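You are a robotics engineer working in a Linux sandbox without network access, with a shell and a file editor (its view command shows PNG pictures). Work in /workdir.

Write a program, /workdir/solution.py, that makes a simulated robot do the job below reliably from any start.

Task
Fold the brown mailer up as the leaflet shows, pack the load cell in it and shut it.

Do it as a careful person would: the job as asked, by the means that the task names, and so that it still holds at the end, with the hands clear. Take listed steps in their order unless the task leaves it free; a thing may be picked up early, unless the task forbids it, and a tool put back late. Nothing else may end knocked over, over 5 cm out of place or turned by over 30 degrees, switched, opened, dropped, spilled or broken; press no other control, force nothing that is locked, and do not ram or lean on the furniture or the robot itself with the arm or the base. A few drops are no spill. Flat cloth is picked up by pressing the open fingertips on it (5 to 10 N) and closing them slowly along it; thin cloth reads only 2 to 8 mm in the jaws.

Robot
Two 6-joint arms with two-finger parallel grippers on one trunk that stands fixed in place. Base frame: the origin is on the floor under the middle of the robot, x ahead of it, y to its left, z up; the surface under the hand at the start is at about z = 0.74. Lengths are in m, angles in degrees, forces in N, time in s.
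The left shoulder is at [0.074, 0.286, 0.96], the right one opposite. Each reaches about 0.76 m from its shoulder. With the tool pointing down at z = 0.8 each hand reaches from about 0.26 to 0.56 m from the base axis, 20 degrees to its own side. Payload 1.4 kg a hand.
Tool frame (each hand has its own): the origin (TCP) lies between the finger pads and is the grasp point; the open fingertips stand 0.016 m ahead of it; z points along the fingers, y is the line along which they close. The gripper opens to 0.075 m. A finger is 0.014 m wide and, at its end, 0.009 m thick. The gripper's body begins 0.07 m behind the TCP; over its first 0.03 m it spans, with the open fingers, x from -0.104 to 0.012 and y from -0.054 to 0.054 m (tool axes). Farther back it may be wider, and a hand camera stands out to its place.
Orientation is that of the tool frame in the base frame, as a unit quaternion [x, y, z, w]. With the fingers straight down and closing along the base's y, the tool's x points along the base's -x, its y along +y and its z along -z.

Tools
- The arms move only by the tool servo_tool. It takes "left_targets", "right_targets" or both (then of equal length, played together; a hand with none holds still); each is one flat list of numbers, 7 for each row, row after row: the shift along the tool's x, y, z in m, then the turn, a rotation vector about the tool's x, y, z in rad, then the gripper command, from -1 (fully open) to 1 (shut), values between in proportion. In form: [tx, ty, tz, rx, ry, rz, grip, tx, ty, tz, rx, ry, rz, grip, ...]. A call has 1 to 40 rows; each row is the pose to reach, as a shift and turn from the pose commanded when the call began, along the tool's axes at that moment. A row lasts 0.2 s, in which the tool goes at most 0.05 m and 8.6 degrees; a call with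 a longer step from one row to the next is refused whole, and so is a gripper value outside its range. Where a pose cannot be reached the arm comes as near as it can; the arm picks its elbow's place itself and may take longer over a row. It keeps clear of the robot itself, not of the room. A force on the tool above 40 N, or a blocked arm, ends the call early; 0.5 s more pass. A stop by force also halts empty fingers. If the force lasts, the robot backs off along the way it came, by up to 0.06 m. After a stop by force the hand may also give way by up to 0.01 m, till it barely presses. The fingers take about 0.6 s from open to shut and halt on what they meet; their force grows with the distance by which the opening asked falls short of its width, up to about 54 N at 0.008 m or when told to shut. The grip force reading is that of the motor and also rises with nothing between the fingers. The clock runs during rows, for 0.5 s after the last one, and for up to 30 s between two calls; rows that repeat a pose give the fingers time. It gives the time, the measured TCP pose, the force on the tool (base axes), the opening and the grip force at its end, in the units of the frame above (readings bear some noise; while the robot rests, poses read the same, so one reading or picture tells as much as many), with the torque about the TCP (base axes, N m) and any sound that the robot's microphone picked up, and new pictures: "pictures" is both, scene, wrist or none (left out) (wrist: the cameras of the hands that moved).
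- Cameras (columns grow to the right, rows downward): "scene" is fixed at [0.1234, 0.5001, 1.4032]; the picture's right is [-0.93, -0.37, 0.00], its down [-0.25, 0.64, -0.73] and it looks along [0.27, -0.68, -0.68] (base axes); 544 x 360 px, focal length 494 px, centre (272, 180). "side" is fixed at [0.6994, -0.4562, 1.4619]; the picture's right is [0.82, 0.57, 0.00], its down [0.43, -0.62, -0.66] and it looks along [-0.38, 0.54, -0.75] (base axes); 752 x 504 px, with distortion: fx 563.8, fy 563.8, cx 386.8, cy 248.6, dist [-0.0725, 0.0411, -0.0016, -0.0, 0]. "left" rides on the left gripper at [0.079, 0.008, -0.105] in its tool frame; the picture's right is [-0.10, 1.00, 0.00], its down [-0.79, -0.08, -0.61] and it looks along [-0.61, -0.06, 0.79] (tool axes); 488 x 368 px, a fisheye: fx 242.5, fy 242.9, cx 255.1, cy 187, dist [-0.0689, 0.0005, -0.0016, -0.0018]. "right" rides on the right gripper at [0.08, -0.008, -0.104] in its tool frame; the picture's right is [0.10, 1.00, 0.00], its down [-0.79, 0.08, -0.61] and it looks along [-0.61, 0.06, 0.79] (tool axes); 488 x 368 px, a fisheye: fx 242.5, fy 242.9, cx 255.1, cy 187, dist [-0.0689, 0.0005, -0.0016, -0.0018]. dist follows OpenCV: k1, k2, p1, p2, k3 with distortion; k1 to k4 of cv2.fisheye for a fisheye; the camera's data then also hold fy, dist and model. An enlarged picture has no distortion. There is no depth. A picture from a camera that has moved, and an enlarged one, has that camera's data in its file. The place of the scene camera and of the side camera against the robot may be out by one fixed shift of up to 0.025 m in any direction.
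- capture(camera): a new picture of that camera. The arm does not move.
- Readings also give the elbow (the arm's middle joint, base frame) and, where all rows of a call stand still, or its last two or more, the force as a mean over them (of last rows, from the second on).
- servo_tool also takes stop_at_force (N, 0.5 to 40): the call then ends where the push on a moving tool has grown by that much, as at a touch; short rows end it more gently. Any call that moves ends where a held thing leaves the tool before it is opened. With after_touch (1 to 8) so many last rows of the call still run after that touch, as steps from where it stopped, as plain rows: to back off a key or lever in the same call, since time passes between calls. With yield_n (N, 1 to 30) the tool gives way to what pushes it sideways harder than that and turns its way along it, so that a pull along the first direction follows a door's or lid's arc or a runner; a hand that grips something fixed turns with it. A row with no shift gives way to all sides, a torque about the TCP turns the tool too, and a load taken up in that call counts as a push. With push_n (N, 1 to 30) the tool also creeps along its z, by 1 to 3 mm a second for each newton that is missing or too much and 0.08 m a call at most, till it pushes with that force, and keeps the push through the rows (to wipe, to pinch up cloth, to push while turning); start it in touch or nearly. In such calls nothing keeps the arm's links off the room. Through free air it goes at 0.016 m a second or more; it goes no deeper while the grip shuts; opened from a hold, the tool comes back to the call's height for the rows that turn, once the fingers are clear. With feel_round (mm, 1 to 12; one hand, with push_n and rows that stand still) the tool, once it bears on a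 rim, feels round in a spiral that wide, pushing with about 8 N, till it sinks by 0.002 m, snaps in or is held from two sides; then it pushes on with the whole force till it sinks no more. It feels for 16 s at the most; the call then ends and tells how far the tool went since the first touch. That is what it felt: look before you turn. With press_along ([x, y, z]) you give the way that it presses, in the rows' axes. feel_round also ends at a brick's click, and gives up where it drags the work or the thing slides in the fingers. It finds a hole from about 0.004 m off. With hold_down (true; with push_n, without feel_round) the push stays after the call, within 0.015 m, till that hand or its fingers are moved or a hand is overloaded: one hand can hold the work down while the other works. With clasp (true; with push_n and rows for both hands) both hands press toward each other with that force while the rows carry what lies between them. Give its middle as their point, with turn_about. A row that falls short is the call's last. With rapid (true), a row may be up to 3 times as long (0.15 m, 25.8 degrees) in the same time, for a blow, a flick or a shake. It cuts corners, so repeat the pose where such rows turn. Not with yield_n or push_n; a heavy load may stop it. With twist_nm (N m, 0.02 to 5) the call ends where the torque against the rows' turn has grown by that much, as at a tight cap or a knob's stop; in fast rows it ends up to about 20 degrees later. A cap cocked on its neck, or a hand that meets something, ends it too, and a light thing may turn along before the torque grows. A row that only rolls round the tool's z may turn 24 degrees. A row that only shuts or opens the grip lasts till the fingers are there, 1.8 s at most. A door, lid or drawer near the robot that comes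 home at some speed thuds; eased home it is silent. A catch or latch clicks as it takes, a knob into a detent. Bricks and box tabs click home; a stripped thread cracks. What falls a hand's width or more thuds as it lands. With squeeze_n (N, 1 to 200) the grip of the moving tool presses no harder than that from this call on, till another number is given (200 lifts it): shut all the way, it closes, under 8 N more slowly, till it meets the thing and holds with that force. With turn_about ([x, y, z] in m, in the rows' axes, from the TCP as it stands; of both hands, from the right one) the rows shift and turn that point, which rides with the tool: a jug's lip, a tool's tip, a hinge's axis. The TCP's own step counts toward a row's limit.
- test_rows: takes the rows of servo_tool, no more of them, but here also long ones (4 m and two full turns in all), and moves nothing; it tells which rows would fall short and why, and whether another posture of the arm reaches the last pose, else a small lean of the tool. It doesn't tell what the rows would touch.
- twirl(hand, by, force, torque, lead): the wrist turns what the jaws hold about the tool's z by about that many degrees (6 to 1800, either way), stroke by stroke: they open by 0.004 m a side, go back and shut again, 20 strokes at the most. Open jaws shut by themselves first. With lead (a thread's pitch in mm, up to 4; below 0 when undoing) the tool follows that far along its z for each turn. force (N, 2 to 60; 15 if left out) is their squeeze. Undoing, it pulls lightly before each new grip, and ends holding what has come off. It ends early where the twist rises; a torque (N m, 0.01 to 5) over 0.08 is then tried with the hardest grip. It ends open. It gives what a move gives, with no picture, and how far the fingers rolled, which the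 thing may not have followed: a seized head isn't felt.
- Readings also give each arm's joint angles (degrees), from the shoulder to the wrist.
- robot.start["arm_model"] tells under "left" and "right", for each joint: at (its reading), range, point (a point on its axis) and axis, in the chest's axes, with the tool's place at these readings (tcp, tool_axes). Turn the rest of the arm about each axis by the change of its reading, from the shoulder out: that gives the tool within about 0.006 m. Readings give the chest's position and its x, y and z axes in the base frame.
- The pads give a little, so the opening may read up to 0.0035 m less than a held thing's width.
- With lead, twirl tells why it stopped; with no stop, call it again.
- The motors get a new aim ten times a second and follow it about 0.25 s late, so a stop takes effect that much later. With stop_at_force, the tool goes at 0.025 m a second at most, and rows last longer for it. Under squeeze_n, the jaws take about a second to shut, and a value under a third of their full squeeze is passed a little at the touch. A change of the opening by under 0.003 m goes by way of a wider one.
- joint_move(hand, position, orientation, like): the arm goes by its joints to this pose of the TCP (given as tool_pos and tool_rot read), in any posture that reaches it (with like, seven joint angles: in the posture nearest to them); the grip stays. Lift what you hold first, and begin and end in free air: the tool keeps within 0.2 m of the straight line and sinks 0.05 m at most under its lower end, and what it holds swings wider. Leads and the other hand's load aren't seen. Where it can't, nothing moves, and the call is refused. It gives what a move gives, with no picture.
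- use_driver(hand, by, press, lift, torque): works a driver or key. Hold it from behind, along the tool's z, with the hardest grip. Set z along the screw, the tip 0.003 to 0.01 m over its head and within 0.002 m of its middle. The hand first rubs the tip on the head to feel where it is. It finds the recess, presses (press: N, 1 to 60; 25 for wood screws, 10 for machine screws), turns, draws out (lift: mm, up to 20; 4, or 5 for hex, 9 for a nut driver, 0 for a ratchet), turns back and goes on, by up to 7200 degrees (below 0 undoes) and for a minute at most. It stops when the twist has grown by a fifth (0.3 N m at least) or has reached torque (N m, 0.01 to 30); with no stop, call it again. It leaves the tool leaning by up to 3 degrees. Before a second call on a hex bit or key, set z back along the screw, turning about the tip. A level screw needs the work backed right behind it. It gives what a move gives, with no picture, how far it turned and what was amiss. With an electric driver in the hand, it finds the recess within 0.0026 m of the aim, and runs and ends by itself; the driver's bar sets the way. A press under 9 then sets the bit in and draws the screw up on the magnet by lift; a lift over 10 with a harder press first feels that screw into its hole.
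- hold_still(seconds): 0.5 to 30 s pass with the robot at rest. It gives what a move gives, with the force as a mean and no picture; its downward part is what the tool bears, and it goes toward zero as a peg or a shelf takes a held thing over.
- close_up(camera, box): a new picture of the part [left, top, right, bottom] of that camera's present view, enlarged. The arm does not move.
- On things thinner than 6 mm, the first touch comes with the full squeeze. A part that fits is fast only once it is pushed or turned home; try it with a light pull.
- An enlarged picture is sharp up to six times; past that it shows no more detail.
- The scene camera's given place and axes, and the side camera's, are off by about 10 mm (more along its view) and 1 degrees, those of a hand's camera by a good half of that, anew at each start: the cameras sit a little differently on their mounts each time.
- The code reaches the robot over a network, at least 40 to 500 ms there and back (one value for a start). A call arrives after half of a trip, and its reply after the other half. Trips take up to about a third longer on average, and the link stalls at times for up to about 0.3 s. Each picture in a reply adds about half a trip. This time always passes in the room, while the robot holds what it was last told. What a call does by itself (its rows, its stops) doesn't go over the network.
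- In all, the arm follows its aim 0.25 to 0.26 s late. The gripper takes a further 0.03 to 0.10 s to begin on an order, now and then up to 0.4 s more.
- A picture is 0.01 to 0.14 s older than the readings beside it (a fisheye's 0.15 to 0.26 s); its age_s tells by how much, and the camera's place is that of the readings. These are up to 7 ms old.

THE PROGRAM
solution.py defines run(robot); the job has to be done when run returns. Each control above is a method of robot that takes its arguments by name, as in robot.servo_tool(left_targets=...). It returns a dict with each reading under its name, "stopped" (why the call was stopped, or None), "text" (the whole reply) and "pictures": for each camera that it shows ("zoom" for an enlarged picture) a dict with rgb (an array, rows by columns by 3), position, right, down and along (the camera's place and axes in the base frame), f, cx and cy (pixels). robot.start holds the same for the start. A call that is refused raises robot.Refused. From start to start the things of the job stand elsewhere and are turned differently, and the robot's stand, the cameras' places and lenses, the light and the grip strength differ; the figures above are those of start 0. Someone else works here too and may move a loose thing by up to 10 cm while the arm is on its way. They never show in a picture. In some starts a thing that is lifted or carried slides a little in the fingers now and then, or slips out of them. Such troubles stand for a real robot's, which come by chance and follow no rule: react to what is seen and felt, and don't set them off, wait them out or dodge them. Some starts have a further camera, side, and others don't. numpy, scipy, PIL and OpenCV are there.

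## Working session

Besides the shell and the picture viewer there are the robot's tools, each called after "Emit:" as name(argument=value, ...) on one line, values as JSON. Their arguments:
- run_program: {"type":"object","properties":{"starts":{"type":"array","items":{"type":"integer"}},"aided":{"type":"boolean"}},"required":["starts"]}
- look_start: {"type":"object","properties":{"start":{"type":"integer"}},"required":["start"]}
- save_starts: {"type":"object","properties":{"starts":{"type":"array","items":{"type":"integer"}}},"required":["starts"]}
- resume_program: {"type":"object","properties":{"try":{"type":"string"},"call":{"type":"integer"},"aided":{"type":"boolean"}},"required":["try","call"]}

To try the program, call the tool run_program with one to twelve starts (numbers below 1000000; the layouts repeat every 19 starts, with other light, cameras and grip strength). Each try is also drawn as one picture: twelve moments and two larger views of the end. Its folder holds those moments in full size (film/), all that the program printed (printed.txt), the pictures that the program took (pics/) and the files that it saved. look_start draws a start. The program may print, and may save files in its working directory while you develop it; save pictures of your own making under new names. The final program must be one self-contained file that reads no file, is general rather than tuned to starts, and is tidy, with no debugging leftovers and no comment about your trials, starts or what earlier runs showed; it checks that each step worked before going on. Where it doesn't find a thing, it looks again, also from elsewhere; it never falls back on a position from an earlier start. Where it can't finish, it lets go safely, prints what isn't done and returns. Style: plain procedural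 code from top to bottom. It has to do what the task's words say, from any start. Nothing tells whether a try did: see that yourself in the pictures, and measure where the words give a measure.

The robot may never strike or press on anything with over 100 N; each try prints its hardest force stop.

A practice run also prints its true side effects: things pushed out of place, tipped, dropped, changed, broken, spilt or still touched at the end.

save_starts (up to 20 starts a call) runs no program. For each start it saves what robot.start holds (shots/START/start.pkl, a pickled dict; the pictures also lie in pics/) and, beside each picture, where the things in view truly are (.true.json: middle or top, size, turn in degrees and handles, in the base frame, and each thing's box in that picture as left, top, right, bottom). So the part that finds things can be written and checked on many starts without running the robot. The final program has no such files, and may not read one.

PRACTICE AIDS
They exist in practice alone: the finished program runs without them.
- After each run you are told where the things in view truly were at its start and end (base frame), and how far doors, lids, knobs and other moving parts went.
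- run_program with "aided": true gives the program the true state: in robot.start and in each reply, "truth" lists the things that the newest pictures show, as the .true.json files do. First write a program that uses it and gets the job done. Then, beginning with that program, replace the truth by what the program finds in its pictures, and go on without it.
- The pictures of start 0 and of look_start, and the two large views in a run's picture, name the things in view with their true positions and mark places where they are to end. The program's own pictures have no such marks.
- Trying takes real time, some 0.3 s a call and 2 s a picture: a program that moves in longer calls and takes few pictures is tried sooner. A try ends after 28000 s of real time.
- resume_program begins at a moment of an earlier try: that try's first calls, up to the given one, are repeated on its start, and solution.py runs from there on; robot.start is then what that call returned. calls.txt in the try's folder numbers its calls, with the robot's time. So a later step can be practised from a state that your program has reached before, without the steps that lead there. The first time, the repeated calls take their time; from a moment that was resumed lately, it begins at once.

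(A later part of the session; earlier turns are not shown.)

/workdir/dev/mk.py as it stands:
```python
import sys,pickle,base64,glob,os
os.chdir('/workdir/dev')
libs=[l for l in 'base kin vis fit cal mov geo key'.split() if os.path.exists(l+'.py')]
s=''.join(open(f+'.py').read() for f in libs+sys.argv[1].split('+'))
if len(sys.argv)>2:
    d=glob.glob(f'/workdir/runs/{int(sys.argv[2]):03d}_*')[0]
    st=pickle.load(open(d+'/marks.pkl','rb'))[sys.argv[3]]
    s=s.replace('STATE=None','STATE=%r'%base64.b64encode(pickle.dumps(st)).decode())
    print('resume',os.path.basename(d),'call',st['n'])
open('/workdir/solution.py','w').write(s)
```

```bash
cd /workdir; cat src/p2.py; cat src/harness.py; cat mk.py
```

```text
# ---------------------------------------------------------------- pictures

MAT_HUE = np.array([-0.17, 0, -0.13])       # log of the mat's colour over its green, after white balance
GRID_STEP = 4
GRID = np.mgrid[100:900:GRID_STEP, -500:600:GRID_STEP].transpose(1, 2, 0).astype(float)


def stated_camera(picture):
    left, _, right = np.linalg.svd(np.stack([picture['right'], picture['down'], picture['along']], 1))
    return pose(np.array(picture['position']) * 1000, left @ right)


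def project(lens, points):
    """The fisheye's pixels for points given in its own frame."""
    off = np.hypot(points[..., 0], points[..., 1]) + 1e-9
    angle = np.minimum(np.arctan2(off, points[..., 2]), 1.4)
    scale = angle * np.polyval([*lens['dist'][::-1], 1], angle ** 2) / off
    return points[..., :2] * scale[..., None] * [lens['f'], lens['fy']] + [lens['cx'] - 0.5, lens['cy'] - 0.5]


def sample(image, pixels):
    flat = pixels.reshape(-1, pixels.shape[-2], 2).astype(np.float32)
    return cv2.remap(image, flat[..., 0], flat[..., 1], cv2.INTER_LINEAR).reshape(
        *pixels.shape[:-1], *image.shape[2:])


def white_balance(picture):
    """Gains that give the mat, the greenest large thing in view, its standard hue."""
    pixels = cv2.GaussianBlur(picture['rgb'].astype(np.float32), (0, 0), 2).reshape(-1, 3)
    pixels = pixels[pixels[:, 1] > 0.6 * np.percentile(pixels[:, 1], 75)]
    hue = np.log((pixels + 1) / (pixels[:, 1:2] + 1))
    mat = hue[:, 0] < np.percentile(hue[:, 0], 12)
    for _ in range(3):
        mat = norm(hue - np.median(hue[mat], 0), axis=1) < 0.07
    return np.exp(MAT_HUE - np.median(hue[mat], 0)).astype(np.float32)


def hidden_by_hands(hand, picture):
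    """The pixels of this hand's picture that its own fingers and the other hand cover."""
    camera = inv(tool_pose(hand) @ S['mounts'][hand])
    mask = np.zeros(picture['rgb'].shape[:2], np.uint8)
    for owner, count in ((hand, 13), (OTHER[hand], None)):
        for corners in apply(camera, hand_corners(tool_pose(owner), opening(owner)))[:count]:
            if corners[:, 2].min() > 5:
                points = (corners[:, None] + corners).reshape(-1, 3)
                cv2.fillConvexPoly(mask, cv2.convexHull(np.int32(project(picture, points))), 1)
    return mask > 0


def make_view(hand, picture):
    """A picture with its camera's pose and with maps of what its pixels show."""
    rgb = cv2.GaussianBlur(picture['rgb'] * S['gains'][hand], (0, 0), 0.7)
    red, green, blue = cv2.GaussianBlur(rgb, (0, 0), 0.8).transpose(2, 0, 1) + 2
    u, w = np.log(red / green), np.log(blue / green)
    mat = (u < -0.07) & (w > -0.4) & (w < 0.05) & (green > 35)
    level = np.median(green[mat]) if mat.sum() > 2000 else 120
    card = (u - 0.35 * w > 0.17) & (u < 0.42) & (w > -0.65) & (green > 0.25 * level)
    dark = (green < 0.5 * level) & ~card & (u > -0.13) | (green < 0.25 * level)
    dark |= hidden_by_hands(hand, picture) & ~card & (u > -0.13)
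    mat &= ~dark
    shade = np.log(cv2.GaussianBlur(rgb.mean(2), (0, 0), 1.2) + 5)
    evidence = np.select([card, mat, dark], [1, -1, 0], -0.5).astype(np.float32)
    return {
        'hand': hand, 'joints': inverse(hand, reading(hand))[0], 'grey': rgb.mean(2),
        'lens': {name: picture[name] for name in ('f', 'fy', 'cx', 'cy', 'dist')},
        'card': np.float32(card), 'mat': np.float32(mat), 'open': np.float32(~dark),
        'tape': np.float32((w < -0.55) & (u > -0.1) & (u < 0.3) & (green > 0.7 * level)),
        'metal': np.float32((abs(u - 0.02) < 0.09) & (w > -0.14) & (green > 0.7 * level)),
        'backdrop': rgb[..., 1] - 0.82 * rgb[..., 0], 'level': level,
        'evidence': evidence, 'small': cv2.resize(evidence, None, fx=0.5, fy=0.5, interpolation=cv2.INTER_AREA),
        'slope': np.dstack(np.gradient(shade)[::-1]).astype(np.float32)}


def camera_pose(view):
    hand = view['hand']
    return forward(hand, view['joints'] + S['offsets'][hand]) @ S['mounts'][hand]


def from_above(views, layer, height=0, grid=GRID):
    """A layer of these views, as a map on a level plane; and how many of the views see each place."""
    points = np.dstack([grid, np.full(grid.shape[:2], TABLE + height)])
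    total, seen = np.zeros((2, *grid.shape[:2]), np.float32)
    for view in views:
        pixels = project(view['lens'], apply(inv(camera_pose(view)), points))
        total += sample(view[layer] * view['open'], pixels)
        seen += sample(view['open'], pixels)
    return total / np.maximum(seen, 1), seen


def find_blank(views):
    """The rough pose of the flat blank, wherever it lies, and the share of it that shows as card."""
    evidence, _ = from_above(views, 'evidence')
    outlines = [outline for _, _, _, outline in PANELS.values()]
    best = (-np.inf, None)
    for yaw in range(0, 360, 6):
        shape = np.zeros((121, 121), np.float32)
        for outline in outlines:
            corners = (outline @ rz(yaw)[:2, :2].T)[:, ::-1] / GRID_STEP + 60
            cv2.fillPoly(shape, [np.int32(corners * 8)], 1, shift=3)
        fringe = cv2.dilate(shape, np.ones((7, 7))) - shape
        score = cv2.filter2D(evidence, -1, (shape - 0.3 * fringe) / shape.sum(), borderType=cv2.BORDER_CONSTANT)
        spot = np.unravel_index(score.argmax(), score.shape)
        if score[spot] > best[0]:
            best = (score[spot], on_table(*GRID[spot], yaw))
    return best[1], best[0]


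def find_work_area(views):
    """The bounds of the free mat: near and left edges, the leaflet's foot, and the tape on the right."""
    (mat, seen), (tape, _), (card, _) = (from_above(views, layer) for layer in ('mat', 'tape', 'card'))
    xs, ys = GRID[:, 0, 0], GRID[0, :, 1]
    beside_mat = cv2.blur(mat, (13, 1)) > 0.4
    stripe = cv2.blur((tape * beside_mat).sum(0, keepdims=True), (5, 1))[0]
    if stripe.max() < 6:
        return None
    tape_y = ys[stripe.argmax()]
    free = (mat > 0.5) & (ys > tape_y)
    free = cv2.morphologyEx(np.uint8(free), cv2.MORPH_OPEN, np.ones((3, 3))) > 0
    columns, rows = free[:, free.sum(0) > 10].T, free[free.sum(1) > 10]
    near = np.percentile([xs[column][0] for column in columns], 25)
    left = np.percentile([ys[row][-1] for row in rows], 75)
    inside = (seen > 0.9) & (ys > tape_y + 20) & (ys < left - 20)
    leaflet = (inside * (1 - mat - card)).sum(1) > 0.4 * inside.sum(1)
    return {'tape': tape_y, 'near': near, 'left': left, 'far': min(xs[leaflet & (xs > near + 300)], default=xs[-1])}


def find_disc(views, grid, height):
    """The place on the grid that looks most like the cell's bright round top, and how much it does."""
    step = grid[1, 0, 0] - grid[0, 0, 0]
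    metal, _ = from_above(views, 'metal', height, grid)
    half = int(40 / step)
    radius = np.hypot(*np.mgrid[-half:half + 1, -half:half + 1]) * step
    disc, ring = radius < CELL_RADIUS, (radius >= CELL_RADIUS) & (radius < 38)
    kernel = np.float32(disc / disc.sum() - ring / ring.sum())
    score = cv2.filter2D(metal, -1, kernel)
    grid, score = grid[half:-half, half:-half], score[half:-half, half:-half]
    spot = np.unravel_index(score.argmax(), score.shape)
    return grid[spot], score[spot]


# ---------------------------------------------------------------- fitting the model to a picture

def overlap(view, frames):
    """How much card, less how much mat, the picture shows within the model's silhouette."""
    places, _, owners = COARSE_RIM
    pixels = project(view['lens'], place_points(frames, places, owners))
    shape = np.zeros(view['small'].shape, np.uint8)
    for outline in np.split(np.int32(pixels * 4), np.flatnonzero(np.diff(owners)) + 1):
        cv2.fillPoly(shape, [outline], 1, shift=3)
    return 4 * float((view['small'] * shape).sum())


def edge_support(view, frames):
    """The length of the model's visible edges that the picture bears out, less the rest."""
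    places, steps, owners = COARSE_RIM
    points = place_points(frames, places, owners)
    visible = first_hit(frames, points, [0]) > 1 - 4 / norm(points, axis=1)
    pixels = project(view['lens'], points)
    along = project(view['lens'], place_points(frames, places + steps, owners)) - pixels
    across = unit(along[:, ::-1] * [1, -1])
    beside = pixels[:, None] + np.array([-1.5, 0, 1.5])[:, None] * across[:, None]
    contrast = abs((sample(view['slope'], beside) * across[:, None]).sum(2)).max(1)
    weight = visible * sample(view['open'], beside).min(1) * norm(along, axis=1)
    return float(weight @ (np.minimum(contrast / 0.04, 1) - 0.4))


def rough_fit(view, frame, angles, spreads, slack):
    """Search over the mailer's place on the table and the angles named in spreads; gives the best score, too."""
    camera, names = inv(camera_pose(view)), list(spreads)
    start = np.r_[planar(frame), [angles.get(name, 0) for name in names]]
    spread = np.r_[slack, slack, slack / 3, list(spreads.values())]

    def score(v, edges):
        frames = placed_panels(camera @ on_table(*v[:3]), {**angles, **dict(zip(names, v[3:]))})
        total = overlap(view, frames) - 40 * (((v - start) / spread) ** 2).sum()
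        return total + 6 * edge_support(view, frames) if edges else total

    def best_of(v, changes, edges):
        return max((v + change for change in changes), key=lambda trial: score(trial, edges))

    axes = np.eye(len(start))
    bends = dict(zip(names, axes[3:]))
    shears = [(bends[PANELS[name][0]] - bends[name], spreads[name]) for name in names if PANELS[name][0] in names]
    shifts = product(*[np.linspace(-1, 1, 7) * 2.5 * slack] * 2, np.linspace(-1, 1, 5) * 0.7 * slack)
    v = best_of(start, [np.array(shift) @ axes[:3] for shift in shifts], False)
    for step, edges in ((10, False), (5, False), (2.5, False), (2, True), (1, True)):
        for _ in range(2):
            for axis in axes[:3] * [[1], [1], [0.5]]:
                v = best_of(v, np.outer([0, -step, step], axis), edges)
        for axis, width in list(zip(axes[3:], spread[3:])) + shears:
            nearby = np.array([0, -2, -1, 1, 2]) * step
            trials = (start - v) @ unit(axis) / norm(axis) + np.arange(-2.5 * width, 2.5 * width + 1, 5)
            v = best_of(v, np.outer(np.r_[nearby, trials] if step in (10, 2) else nearby, axis), edges)
    return score(v, True), on_table(*v[:3]), {**angles, **dict(zip(names, v[3:]))}


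def silhouette(view, frames):
    """The rim points that stand against the backdrop, with their panels, pixels and outward normals."""
    places, steps, owners = FINE_RIM
    turns = frames[owners, :3, :3]
    points, along = place_points(frames, places, owners), np.einsum('nij,nj->ni', turns, unit(steps))
    outward = unit(np.cross(along, points))
    outward *= np.sign((outward * np.cross(along, turns[:, :, 2])).sum(1, keepdims=True))
    places = places + np.outer(np.sign((outward * turns[:, :, 2]).sum(1)), [0, 0, CARD / 2])
    points = place_points(frames, places, owners)
    free = np.all([np.isinf(first_hit(frames, points + outward * d, [-CARD / 2, CARD / 2])) for d in (2, 5)], 0)
    pixels = project(view['lens'], points)
    normals = unit((project(view['lens'], points + along) - pixels)[:, ::-1] * [1, -1])
    normals *= np.sign((normals * (project(view['lens'], points + outward) - pixels)).sum(1, keepdims=True))
    free &= sample(view['open'], pixels[:, None] + np.array([[-4], [4]]) * normals[:, None]).min(1) > 0.9
    return places[free], owners[free], pixels[free], normals[free]


def find_edges(view, pixels, normals, reach):
    """How far along each normal the card ends in the picture, and whether it is found to."""
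    steps = np.arange(-reach - 3, reach + 3.1, 0.5)
    line = pixels[:, None] + steps[:, None] * normals[:, None]
    backdrop, evidence = sample(view['backdrop'], line), sample(view['evidence'], line)
    rise, steps = backdrop[:, 8:-4] - backdrop[:, 4:-8], steps[6:-6]
    fits = (evidence[:, :-12] > 0.3) & (evidence[:, 12:] < -0.3)
    score = np.where(fits, rise, 0) * np.exp(-0.5 * (steps / reach) ** 2)
    i, j = np.arange(len(pixels)), np.clip(score.argmax(1), 1, len(steps) - 2)
    a, b, c = rise[i, j - 1], rise[i, j], rise[i, j + 1]
    offsets = steps[j] + 0.25 * np.clip((c - a) / np.maximum(2 * b - a - c, 1e-6), -2, 2)
    return offsets, score[i, j] > 0.025 * view['level']


def fine_fit(view, frame, angles, names, level=True):
    """Pull the model's silhouette onto the card's edges; also gives the share of it that agrees."""
    camera = inv(camera_pose(view))
    spread = np.r_[[10, 10, 0.3, 0.1, 0.1, 3] if level else [20, 20, 20, 8, 8, 8], [1.5] * len(names)]

    def model(v):
        return frame @ twist(v), {**angles, **{name: angles[name] + d for name, d in zip(names, v[6:])}}

    def panels(v):
        there, bent = model(v)
        return placed_panels(camera @ there, bent)

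    v = np.zeros(len(spread))
    for reach in (8, 5, 3, 3) if level else (20, 14, 9, 6, 4, 3, 3):
        places, owners, pixels, normals = silhouette(view, panels(v))
        if len(places) < 40:
            return frame, angles, 0
        offsets, found = find_edges(view, pixels, normals, reach)
        moved = [project(view['lens'], place_points(panels(v + d), places, owners)) for d in np.eye(len(v)) / 100]
        slopes = ((np.array(moved) - pixels) * normals).sum(2).T * 100
        change = np.zeros(len(v))
        for _ in range(5):
            weighted = slopes.T * found / (1 + ((offsets - slopes @ change) / (0.2 * reach)) ** 2)
            change = np.linalg.solve(weighted @ slopes + np.diag(spread ** -2), weighted @ offsets - v / spread ** 2)
        v = v + change
    return *model(v), np.mean(found & (abs(offsets - slopes @ change) < 1.5))




# ================================================================ development harness
import pickle, base64, copy, traceback, time, os
np.set_printoptions(suppress=True, linewidth=200, precision=1)
STATE = None
UNTIL = None
BUDGET = 190
TRACE = []
CAM = 'scene'
TXT = open('out.txt', 'a')
LOG, MARKS, LOOKS, TRUTH, N = [], {}, [], {}, [-1]
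def say(*a): TXT.write(' '.join(map(str, a)) + '\n'); TXT.flush()
def print_(*a): say('>>', N[0], *a)
def tang():
    out = {}
    for n, t in TRUTH.items():
        if 'now' in t and n.startswith('brown'):
            w = n.split()[2:]; s = {'left': 'L', 'right': 'R'}.get(w[0], ''); k = ' '.join(w[1:] if s else w)
            out[{'front wall': 'front', 'back wall': 'back', 'lid': 'lid', 'tuck flap': 'flap', 'outer wall': 'outer', 'wall top': 'top', 'inner wall': 'inner', 'front ear': 'frontear', 'back ear': 'backear', 'lid wing': 'wing'}[k] + s] = t['now']
    return out
def tpose():
    t = TRUTH.get('brown mailer')
    return None if t is None else np.array([t['centre'][0] * 1000, t['centre'][1] * 1000, t['yaw']])
def small(r):
    r = {k: v for k, v in r.items() if k not in ('arm_model', 'text')}
    r['pictures'] = {c: {**p, 'rgb': cv2.imencode('.png', p['rgb'])[1].tobytes()} for c, p in (r.get('pictures') or {}).items()}
    return r
def state(): return copy.deepcopy({k: (v if k != 'reply' else {a: b for a, b in v.items() if a not in ('pictures', 'arm_model')}) for k, v in S.items() if k != 'robot'})
class Spy:
    def __init__(s, robot): s.r = robot; s.Refused = robot.Refused; s.start = robot.start
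    def __getattr__(s, name):
        def call(**k):
            stack = [f.name for f in traceback.extract_stack()[:-1] if f.name not in ('play', 'move', 'run', 'attempt', 'travel', 'move_both', '<module>', '<lambda>', 'look_', 'wrapped') and f.filename == __file__ ][-3:]
            try: r = getattr(s.r, name)(**k)
            except s.Refused as e: say('   refused', name, stack, e); raise
            N[0] += 1
            if MARKS and N[0] - MARKS[max(MARKS)][1] > BUDGET: raise RuntimeError('budget')
            if r.get('truth'): TRUTH.clear()
            for t in r.get('truth') or []: TRUTH[t['name']] = t
            LOG.append((N[0], stack, small(r), dict(S['aim']), {k: S.get(k) for k in ('mailer', 'offsets')}))
            for a, b in r.items():
                if not a.startswith(('left_', 'right_', 'chest', 'text', 'clock', 'truth', 'pictures', 'stopped in', 'stops so')) and b and 'joints allow' not in a or 'leant' in a:
                    say('  !', N[0], stack[-1:], a[:60], str(b)[:110])
            return r
        return call
def draw(view, rgb, frame, angles):
    im = (255 * (rgb[..., ::-1] / 255.) ** .75).astype(np.uint8).copy()
    F = placed_panels(inv(camera_pose(view)) @ frame, angles); P = place_points(F, FINE_RIM[0], FINE_RIM[2])
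    for u in project(view['lens'], P[first_hit(F, P, [0]) > .97]) * 16: cv2.circle(im, tuple(np.int32(u).tolist()), 10, (0, 0, 255), -1, cv2.LINE_AA, 4)
    return im
_look, _fine, _cell, _cal = look, fine_fit, look_for_cell, solve_calibration
SHARE = []
_mv = make_view
def make_view(hand, picture): return {**_mv(hand, picture), 'rgb': picture['rgb']}
def fine_fit(*a, **k):
    out = _fine(*a, **k); SHARE.append(out[2]); return out
def look(hand, slack=10):
    before = state(); SHARE.clear(); n0 = N[0]
    try: view = _look(hand, slack)
    finally: LOOKS.append((n0 + 1, hand, slack, before, copy.deepcopy(TRUTH)))
    T, t = tang(), tpose(); A = S['angles']
    d = '' if t is None else planar(S['mailer']) - t
    if t is not None: d[2] = wrap(d[2])
    names = [n for n in A if n in before['unsure'] or abs(A[n] - T.get(n, A[n])) > 14 or n in ('front', 'back') and A[n]]
    say(f'  {N[0]} look {hand[0]}', np.round(planar(S['mailer'])).astype(int), d, ' '.join(f"{n}={A[n]:.0f}/{T.get(n, -99):.0f}" for n in names), 'q', *['%.2f' % s for s in SHARE])
    cv2.imwrite(f'look{N[0]:03d}.jpg', draw(view, view['rgb'], S['mailer'], A))
    return view
def look_for_cell(*a, **k):
    _cell(*a, **k)
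_near, _disc = cell_seen_near, find_disc
DISC = [0]
def find_disc(*a):
    out = _disc(*a); DISC[0] = out; return out
def cell_seen_near(view, place, *a, **k):
    ok = _near(view, place, *a, **k); t = TRUTH.get('load cell')
    say(f'  {N[0]} disc', ok, DISC[0][0] - place, '%.2f' % DISC[0][1], '' if t is None else DISC[0][0] - np.array(t['centre'][:2]) * 1000); return ok
def solve_calibration(s):
    out = _cal(s); say('  cal', len(s), 'worst %.1f' % out[3], *out[1].values(), 'q', min(SHARE)); return out
_play = play
def play(paths, *a, **k):
    st = [f for f in traceback.extract_stack() if f.filename == __file__]
    out = _play(paths, *a, **k)
    names = [f.name for f in st]
    hit = [f for f in st if f.name in TRACE or f.lineno in TRACE]
    if hit and names.count('play') == 1 and 'travel' not in names and 'look' not in names:
        TRUTH.clear(); r = S['robot'].capture(camera=CAM); t = TRUTH.get('brown mailer', {})
        cv2.imwrite(f'tr{N[0]:03d}.jpg', r['pictures'][CAM]['rgb'][..., ::-1])
        say(f'    {N[0]} {hit[-1].name}:{hit[-1].lineno}', *[f'{h[0]}{np.round(fingertips(h)).astype(int)} g{opening(h):.1f}' for h in paths], '|', *[f'{n}={v:.0f}' for n, v in tang().items() if abs(v) > 2], '|', np.int32(np.array(t.get('centre', [0])) * 1000), t.get('yaw'), t.get('tilt'))
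    return out
TRIES = 3
def attempt(name, step, _a=attempt):
    if TRIES > 1: return _a(name, step)
    try: step(); return True
    except Trouble as e: say('>>', N[0], e)
def run(robot):
    global print
    print = print_
    os.makedirs('.', exist_ok=True)
    spy = Spy(robot); first = 0
    if STATE and robot.start['clock'] > 0:
        st, N[0], first, T = min(pickle.loads(base64.b64decode(STATE)), key=lambda m: abs(m[0]['reply']['clock'] - robot.start['clock'])); S.update({'clicked': False, 'maybe': (), **st}); S['robot'] = spy; TRUTH.update(T)
    else:
        for t in robot.start.get('truth') or []: TRUTH[t['name']] = t
        begin(spy); LOG.append((-1, [], small(robot.start), dict(S['aim']))); N[0] = 0
    try:
        for index, (name, step) in list(enumerate(STEPS))[first:]:
            MARKS[index] = (state(), N[0], index, copy.deepcopy(TRUTH))
            if index == UNTIL: break
            say('==', index, name, 'call', N[0], 't', S['reply']['clock'], {k: int(v) for k, v in S['area'].items()} if index == 2 else '')
            if not attempt(name, step): say('FAILED', index); break
        else: stand_back(); say('DONE t', S['reply']['clock'])
    except Exception:
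        say('CRASH', '\n'.join(l for l in traceback.format_exc().split('\n')[-7:]))
    finally:
        pickle.dump(LOG, open('log.pkl', 'wb')); pickle.dump(MARKS, open('marks.pkl', 'wb')); pickle.dump(LOOKS, open('looks.pkl', 'wb'))
# mk.py [clean] [until=N] [from=RUN:STEP] [extra=file]
import sys,pickle,base64,glob
s=''.join(open(f'/workdir/src/p{i}.py').read() for i in (1,2,3,4));a=dict((x.split('=')+[1])[:2] for x in sys.argv[1:])
if 'clean' not in a:
    s+=open('/workdir/src/harness.py').read()
    if 'until' in a: s=s.replace('UNTIL = None','UNTIL = '+a['until'])
    if 'trace' in a: s=s.replace('TRACE = []','TRACE = %r'%a['trace'].split(','))
    if 'budget' in a: s=s.replace('BUDGET = 190','BUDGET = '+a['budget'])
    if 'once' in a: s=s.replace('TRIES = 3','TRIES = 1')
    if 'cam' in a: s=s.replace("CAM = 'scene'",'CAM = %r'%a['cam'])
    if 'from' in a:
        M=[]
        for f in a['from'].split(','):
            r,k=f.split(':');d=glob.glob('/workdir/runs/%03d_start%s'%(int(r.split('.')[0]),(r.split('.')+['*'])[1]))[0];m=pickle.load(open(d+'/marks.pkl','rb'))[int(k)];M.append(m);print('resume',d.split('/')[-1],'call',m[1])
        s=s.replace('STATE = None','STATE = %r'%base64.b64encode(pickle.dumps(M)).decode())
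    if 'extra' in a: s+=open(a['extra']).read()
compile(s,'solution.py','exec');open('/workdir/solution.py','w').write(s)
```

```bash
cd /workdir; diff src_073/p4.py src/p4.py | sed -n 1,400p
```

```text
57c57
<         if cell_seen_near(glance(hand), S['cell'], 14):
---
>         if cell_seen_near(glance(hand), S['cell'], 14, least=0.35):
91c91
<     corner = np.array([min(area['far'] - 55, 600), area['tape']])
---
>     corner = np.array([min(area['far'] - 70, 600), area['tape']])
199c199
<         if looker and S['angles']['front'] > 50:
---
>         if looker and S['angles']['front'] > 42:
254c254
<                 options = (vary(wall_key(grasp, a, force=1), frame=frame) for a in (88, 78, 98, 68, 108))
---
>                 options = (vary(wall_key(grasp, a, force=1), frame=frame) for a in (88, 78, 98, 68))
314a315,316
>         if not S['holds']:
>             park(OTHER[hand])
338,343c340,347
<     move('right', wall_key(grasp, rest), vary(wall_key(grasp, 30), 18 * Z), turn=4, hold=2)
<     move('left', key((0, 192, 14), under), step=20)
<     k = wall_key(grasp, rest - 5)
<     move('right', k, step=8, turn=4, hold=1)
<     move('right', vary(k, gap=30), squeeze_n=200)
<     move('right', backed(vary(k, gap=30), 45, 20))
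---
>     move('right', wall_key(grasp, rest), vary(wall_key(grasp, 30), 18 * Z),
>          vary(wall_key(grasp, min(rest - 22, 30)), 36 * Z), turn=4, hold=2)
>     move('left', key((0, 192, 14), under), step=20, hold=1)
>     k = wall_key(grasp, rest - 8)
>     move('right', vary(k, 10 * Z), k, step=8, turn=4, hold=1)
>     k = vary(k, gap=30)
>     move('right', k, hold=1, squeeze_n=200)
>     move('right', backed(k, 40), backed(k, 55, 25), hold=1)
361a366,367
>     flat = [vary(touch('back', 0, 86, {'back': angle}, lean(180, 90, by)), push=np.array([0, -1, -7]))
>             for angle, by in ((128, 35), (141, 30))]
363,365c369,373
<     move('left', *down, *over, step=15, hold=1)
<     wait(10)
<     move('left', *[eased(k) for k in over[::-1]], backed(over[0], 110))
---
>     move('left', *down, *over, flat[0], step=15, hold=1)
>     move('right', eased(press), backed(press, 110), vary(backed(press, 110), -80 * Y), step=20)
>     move('left', flat[1], step=6, hold=1)
>     wait(5)
>     move('left', *[eased(k) for k in (over + flat)[::-1]], backed(over[0], 110), step=15)
367d374
<     move('right', eased(press), backed(press, 20, 40), backed(press, 50, 80))
369c376
<     expect(28, back=66)
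---
>     expect(28, back=80)
380c387
<         if S['angles']['back'] > 62:
---
>         if S['angles']['back'] > 76:
397c404
<             y, turn = -63, side_lean(hand, -20, -10, 46)
---
>             y, turn = -63, side_lean(hand, -20, -20, 46)
399,400c406,407
<             y, turn = 68, side_lean(hand, np.interp(angle, [0, 50], [-75, -90]),
<                                     np.interp(angle, [10, 60], [0, -60]), 45)
---
>             y, turn = 68, side_lean(hand, np.interp(angle, [0, 50], [-75, -100]),
>                                     np.interp(angle, [10, 60], [0, -60]), 52)
541,566d547
< def seat_with_lid_drawn(hand):
<     """Seat the tab while the other hand draws the lid forward: the back ear cannot enter a locked wall."""
<     other, back, lid = OTHER[hand], S['angles']['back'], S['angles']['lid']
<     s, turn = SIDE[other], side_lean(other, 0, -15, 60)
< 
<     def at(wall, bend=0, off=0, force=0):
<         place, way = on_panel('flap', s * 42, 200, {'back': wall, 'lid': lid + bend}, off)
<         return key(place, turn, (0, np.sign(turn[1, 1]) * 37, END[2]), 74, force * way)
< 
<     move(hand, side_key(hand, 0, 22, 76, z=16), step=4, hold=1, squeeze_n=200)
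<     let_go(other)
<     k = at(back, off=12)
<     travel(other, vary(k, (s * 90, 0, 20)))
<     move(other, k)
<     move(other, at(back), at(74, force=1), at(74, 12, force=1), step=8, hold=1)
<     for gap in (18.5, 15):
<         move(hand, side_key(hand, 0, gap, 76, z=16), hold=2)
<     move(other, at(90, 12, force=1), step=6, hold=1)
<     seat_tab(hand)
<     k = at(80, off=10)
<     move(other, k, step=10)
<     move(other, vary(k, (s * 90, 0, 20)))
<     expect(3, **side_state(hand, 90, 80, 100))
<     expect(12, front=62, back=84, lid=lid + 2)
< 
< 
573a555,565
> def right_back_wall():
>     """Nudge the lid from behind, so that the back wall's ears come to lie level in the side walls."""
>     start, *keys = (touch('flap', -5, 205, {'back': angle}, flap_turn(15), off) for angle, off in (
>         (S['angles']['back'], 25), (88, 0), (96, 0), (104, 0)))
>     travel('left', vary(start, (-15, 0, 45)))
>     move('left', start, *keys, step=12, hold=3)
>     move('left', *keys[::-1], start, step=8)
>     move('left', vary(start, (-15, 0, 45)))
>     expect(8, back=83)
> 
> 
579,580c571
<     other, depth = OTHER[hand], -80 if hand == 'left' else -83
<     hold_front(other, depth)
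---
>     hold_front(OTHER[hand], -80 if hand == 'left' else -83)
581a573,575
>     if hand == 'left' and S['angles']['back'] < 83 and not side_is_locked(hand):
>         right_back_wall()
>         look(hand, 5)
588,592c582
<             if S['angles']['back'] > 80:
<                 seat_tab(hand)
<             else:
<                 seat_with_lid_drawn(hand)
<                 hold_front(other, depth)
---
>             seat_tab(hand)
633c623
<     up, tilt = np.cross(out, fold), 38 if hand == 'left' else 20
---
>     up, tilt = np.cross(out, fold), 38 if hand == 'left' else 16
666,667c656,657
<     k = clamp_key(hand, angles, 0, off=-CARD)
<     move(hand, k, hold=2, squeeze_n=squeeze)
---
>     k = clamp_key(hand, angles, 0, 15, -CARD)
>     move(hand, clamp_key(hand, angles, 12, 15), k, step=6, hold=2, squeeze_n=squeeze)
734c724
<     if now < 25:
---
>     if now < 15:
745c735
<         expect(18, flap=43)
---
>         expect(14, flap=25)
748c738
<         if now < 25:
---
>         if now < 10:
851c841
<     for _ in range(3):
---
>     for _ in range(4):
```

```bash
cd /workdir; sed -n 310,342p src/p4.py; sed -n 536,600p src_073/p4.py; cat tr.sh; cat lg.py; cat ang.py; ls runs | tail -12
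```

```text
def hold_front(hand, y=-80):
    """Have this hand, leaning to its own side, hold the front wall upright; the other one lets go of it."""
    if hand not in S['holds']:
        if not S['holds']:
            park(OTHER[hand])
        look(hand)
        grasp = side_grasp(hand, y)
        grip_wall(hand, grasp, min(max(S['angles']['front'] + 6, 65), 90))
        let_go(OTHER[hand])
        S['holds'][hand] = wall_key(grasp, 90, force=3)
        if S['clicked'] and S['angles']['front'] < 80:
            move(hand, wall_key(grasp, 102, force=3), step=8, turn=4, hold=3)
        move(hand, S['holds'][hand], step=8, turn=4, hold=2)
        expect(4, front=90)


# ---------------------------------------------------------------- the back wall

def behind_lid(radius, angle):
    return key((0, 44 + radius * cos(angle), radius * sin(angle)), lean(180, 90, 62), (0, -7.5, END[2]))


def get_under_lid():
    """Tip the blank up by its front wall, and put the left fingers under the lid's end."""
    under, grasp, rest = lean(180, 90, 50), (-22, -66, 0, 1), S['angles']['front']
    travel('left', key((0, 262, 90), under))
    move('left', key((0, 262, 12), under))
    grip_wall('right', grasp, rest + 8)
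    move('right', wall_key(grasp, rest), vary(wall_key(grasp, 30), 18 * Z),
         vary(wall_key(grasp, min(rest - 22, 30)), 36 * Z), turn=4, hold=2)
    move('left', key((0, 192, 14), under), step=20, hold=1)
        if not S['clicked']:
            move(hand, rocked(by, force), step=10, turn=2, hold=2, squeeze_n=12)
    move(hand, rocked(0, 3), turn=3, hold=2)


def seat_with_lid_drawn(hand):
    """Seat the tab while the other hand draws the lid forward: the back ear cannot enter a locked wall."""
    other, back, lid = OTHER[hand], S['angles']['back'], S['angles']['lid']
    s, turn = SIDE[other], side_lean(other, 0, -15, 60)

    def at(wall, bend=0, off=0, force=0):
        place, way = on_panel('flap', s * 42, 200, {'back': wall, 'lid': lid + bend}, off)
        return key(place, turn, (0, np.sign(turn[1, 1]) * 37, END[2]), 74, force * way)

    move(hand, side_key(hand, 0, 22, 76, z=16), step=4, hold=1, squeeze_n=200)
    let_go(other)
    k = at(back, off=12)
    travel(other, vary(k, (s * 90, 0, 20)))
    move(other, k)
    move(other, at(back), at(74, force=1), at(74, 12, force=1), step=8, hold=1)
    for gap in (18.5, 15):
        move(hand, side_key(hand, 0, gap, 76, z=16), hold=2)
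    move(other, at(90, 12, force=1), step=6, hold=1)
    seat_tab(hand)
    k = at(80, off=10)
    move(other, k, step=10)
    move(other, vary(k, (s * 90, 0, 20)))
    expect(3, **side_state(hand, 90, 80, 100))
    expect(12, front=62, back=84, lid=lid + 2)


def leave_side(hand):
    k = side_key(hand, 0, 26, 82.7) if S['clicked'] else side_key(hand, 20, 60, 95)
    move(hand, k, step=8, hold=1, squeeze_n=200)
    move(hand, vary(k, (0, -10, 50)), step=15)
    move(hand, vary(k, (SIDE[hand] * 40, -30, 110)))


def side_is_locked(hand):
    return S['angles']['outer' + TAG[hand]] > 75 and S['angles']['inner' + TAG[hand]] > 85


def close_side(hand):
    other, depth = OTHER[hand], -80 if hand == 'left' else -83
    hold_front(other, depth)
    look(hand)
    for _ in range(3):
        if side_is_locked(hand):
            return
        S['clicked'] = False
        try:
            tuck_side(hand)
            if S['angles']['back'] > 80:
                seat_tab(hand)
            else:
                seat_with_lid_drawn(hand)
                hold_front(other, depth)
            leave_side(hand)
        finally:
            doubt_side(hand)
        expect(8, back=S['angles']['back'])
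        look(hand, 5)
    if not side_is_locked(hand):
        raise Trouble(f'the {hand} inner wall did not lock')

#!/bin/bash
# tr.sh RUNDIR names... : trace lines with only these angles
d=$(ls -d runs/$1* | tail -1); shift
python3 - "$d" "$@" <<'P'
import sys,re
for l in open(sys.argv[1]+'/out.txt'):
    p=l.rstrip().split('|')
    if len(p)==3:
        a=dict(x.split('=') for x in p[1].split());print(re.sub(' +',' ',p[0]),*[f'{n}={a.get(n,"-")}' for n in sys.argv[2:]],re.sub(' +',' ',p[2]))
    else: print(l.rstrip()[:170].replace('the commanded pose is now the measured one',''))
P
# lg.py RUN a b : fingertips in the believed mailer frame, force from aim - reading
import sys,glob,pickle
for f in 'p1 p2 p3 p4'.split(): exec(open(f'/workdir/src/{f}.py').read())
np.set_printoptions(suppress=True,linewidth=200,precision=0)
d=glob.glob('/workdir/runs/%03d_start%s'%(int(sys.argv[1].split('.')[0]),(sys.argv[1].split('.')+['*'])[1]))[0];LOG=pickle.load(open(d+'/log.pkl','rb'));a,b=map(int,sys.argv[2:4])
last={}
for i,e in enumerate(LOG[:-1]):
    n,stack,r,aim=e[:4]
    if not a<=n<=b or 'left_tool_pos' not in r: continue
    if len(e)>4: S.update(e[4])
    else: S.update([l[3] for l in pickle.load(open(d+'/looks.pkl','rb')) if l[0]>n][0])
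    S['reply']=r;out=[];aim=LOG[i+1][3]
    for h in HANDS:
        q=inverse(h,reading(h))[0];p=fingertips(h)
        tau=STIFFNESS*np.radians(inverse(h,aim[h])[0]-q);J=jacobian(h,q,END);W=np.diag(1/np.sqrt(STIFFNESS))
        F=S['mailer'][:3,:3].T@np.linalg.lstsq(W@J.T,W@tau,rcond=None)[0]
        if h not in last or norm(p-last[h][0])>.8 or abs(opening(h)-last[h][1])>.5: out.append(f'{h[0]} {p} g{opening(h):.1f} F{F}')
        last[h]=(p,opening(h))
    print(n,stack[-1:][0][:14] if stack else '',*out)
# ang.py RUN a b names...: true angles per call (when they change)
import sys,glob,pickle
d=glob.glob('/workdir/runs/%03d_start%s'%(int(sys.argv[1].split('.')[0]),(sys.argv[1].split('.')+['*'])[1]))[0];LOG=pickle.load(open(d+'/log.pkl','rb'));a,b=map(int,sys.argv[2:4])
M={'front wall': 'front', 'back wall': 'back', 'lid': 'lid', 'tuck flap': 'flap', 'outer wall': 'outer', 'wall top': 'top', 'inner wall': 'inner', 'front ear': 'frontear', 'back ear': 'backear', 'lid wing': 'wing'}
last={}
for e in LOG:
    if not a<=e[0]<=b: continue
    out=[]
    for t in e[2].get('truth') or []:
        n=t['name']
        if n=='brown mailer': k,v='pose',(round(t['centre'][0]*1000),round(t['centre'][1]*1000),round(t['yaw']))
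        elif 'now' in t and n.startswith('brown'):
            w=n.split()[2:];s={'left':'L','right':'R'}.get(w[0],'');k=M[' '.join(w[1:] if s else w)]+s;v=round(t['now'])
        else: continue
        if k in sys.argv[4:] and (k not in last or (max(abs(p-q) for p,q in zip(v,last[k]))>1 if k=='pose' else abs(v-last[k])>1)): out.append(f'{k}={v}');last[k]=v
    if out: print(e[0],e[1][-1][:16] if e[1] else '',*out)
075_start5
075_start7
076_start0
076_start10
076_start12
076_start5
076_start7
077_start5
078_start0
078_start10
078_start12
078_start5
```

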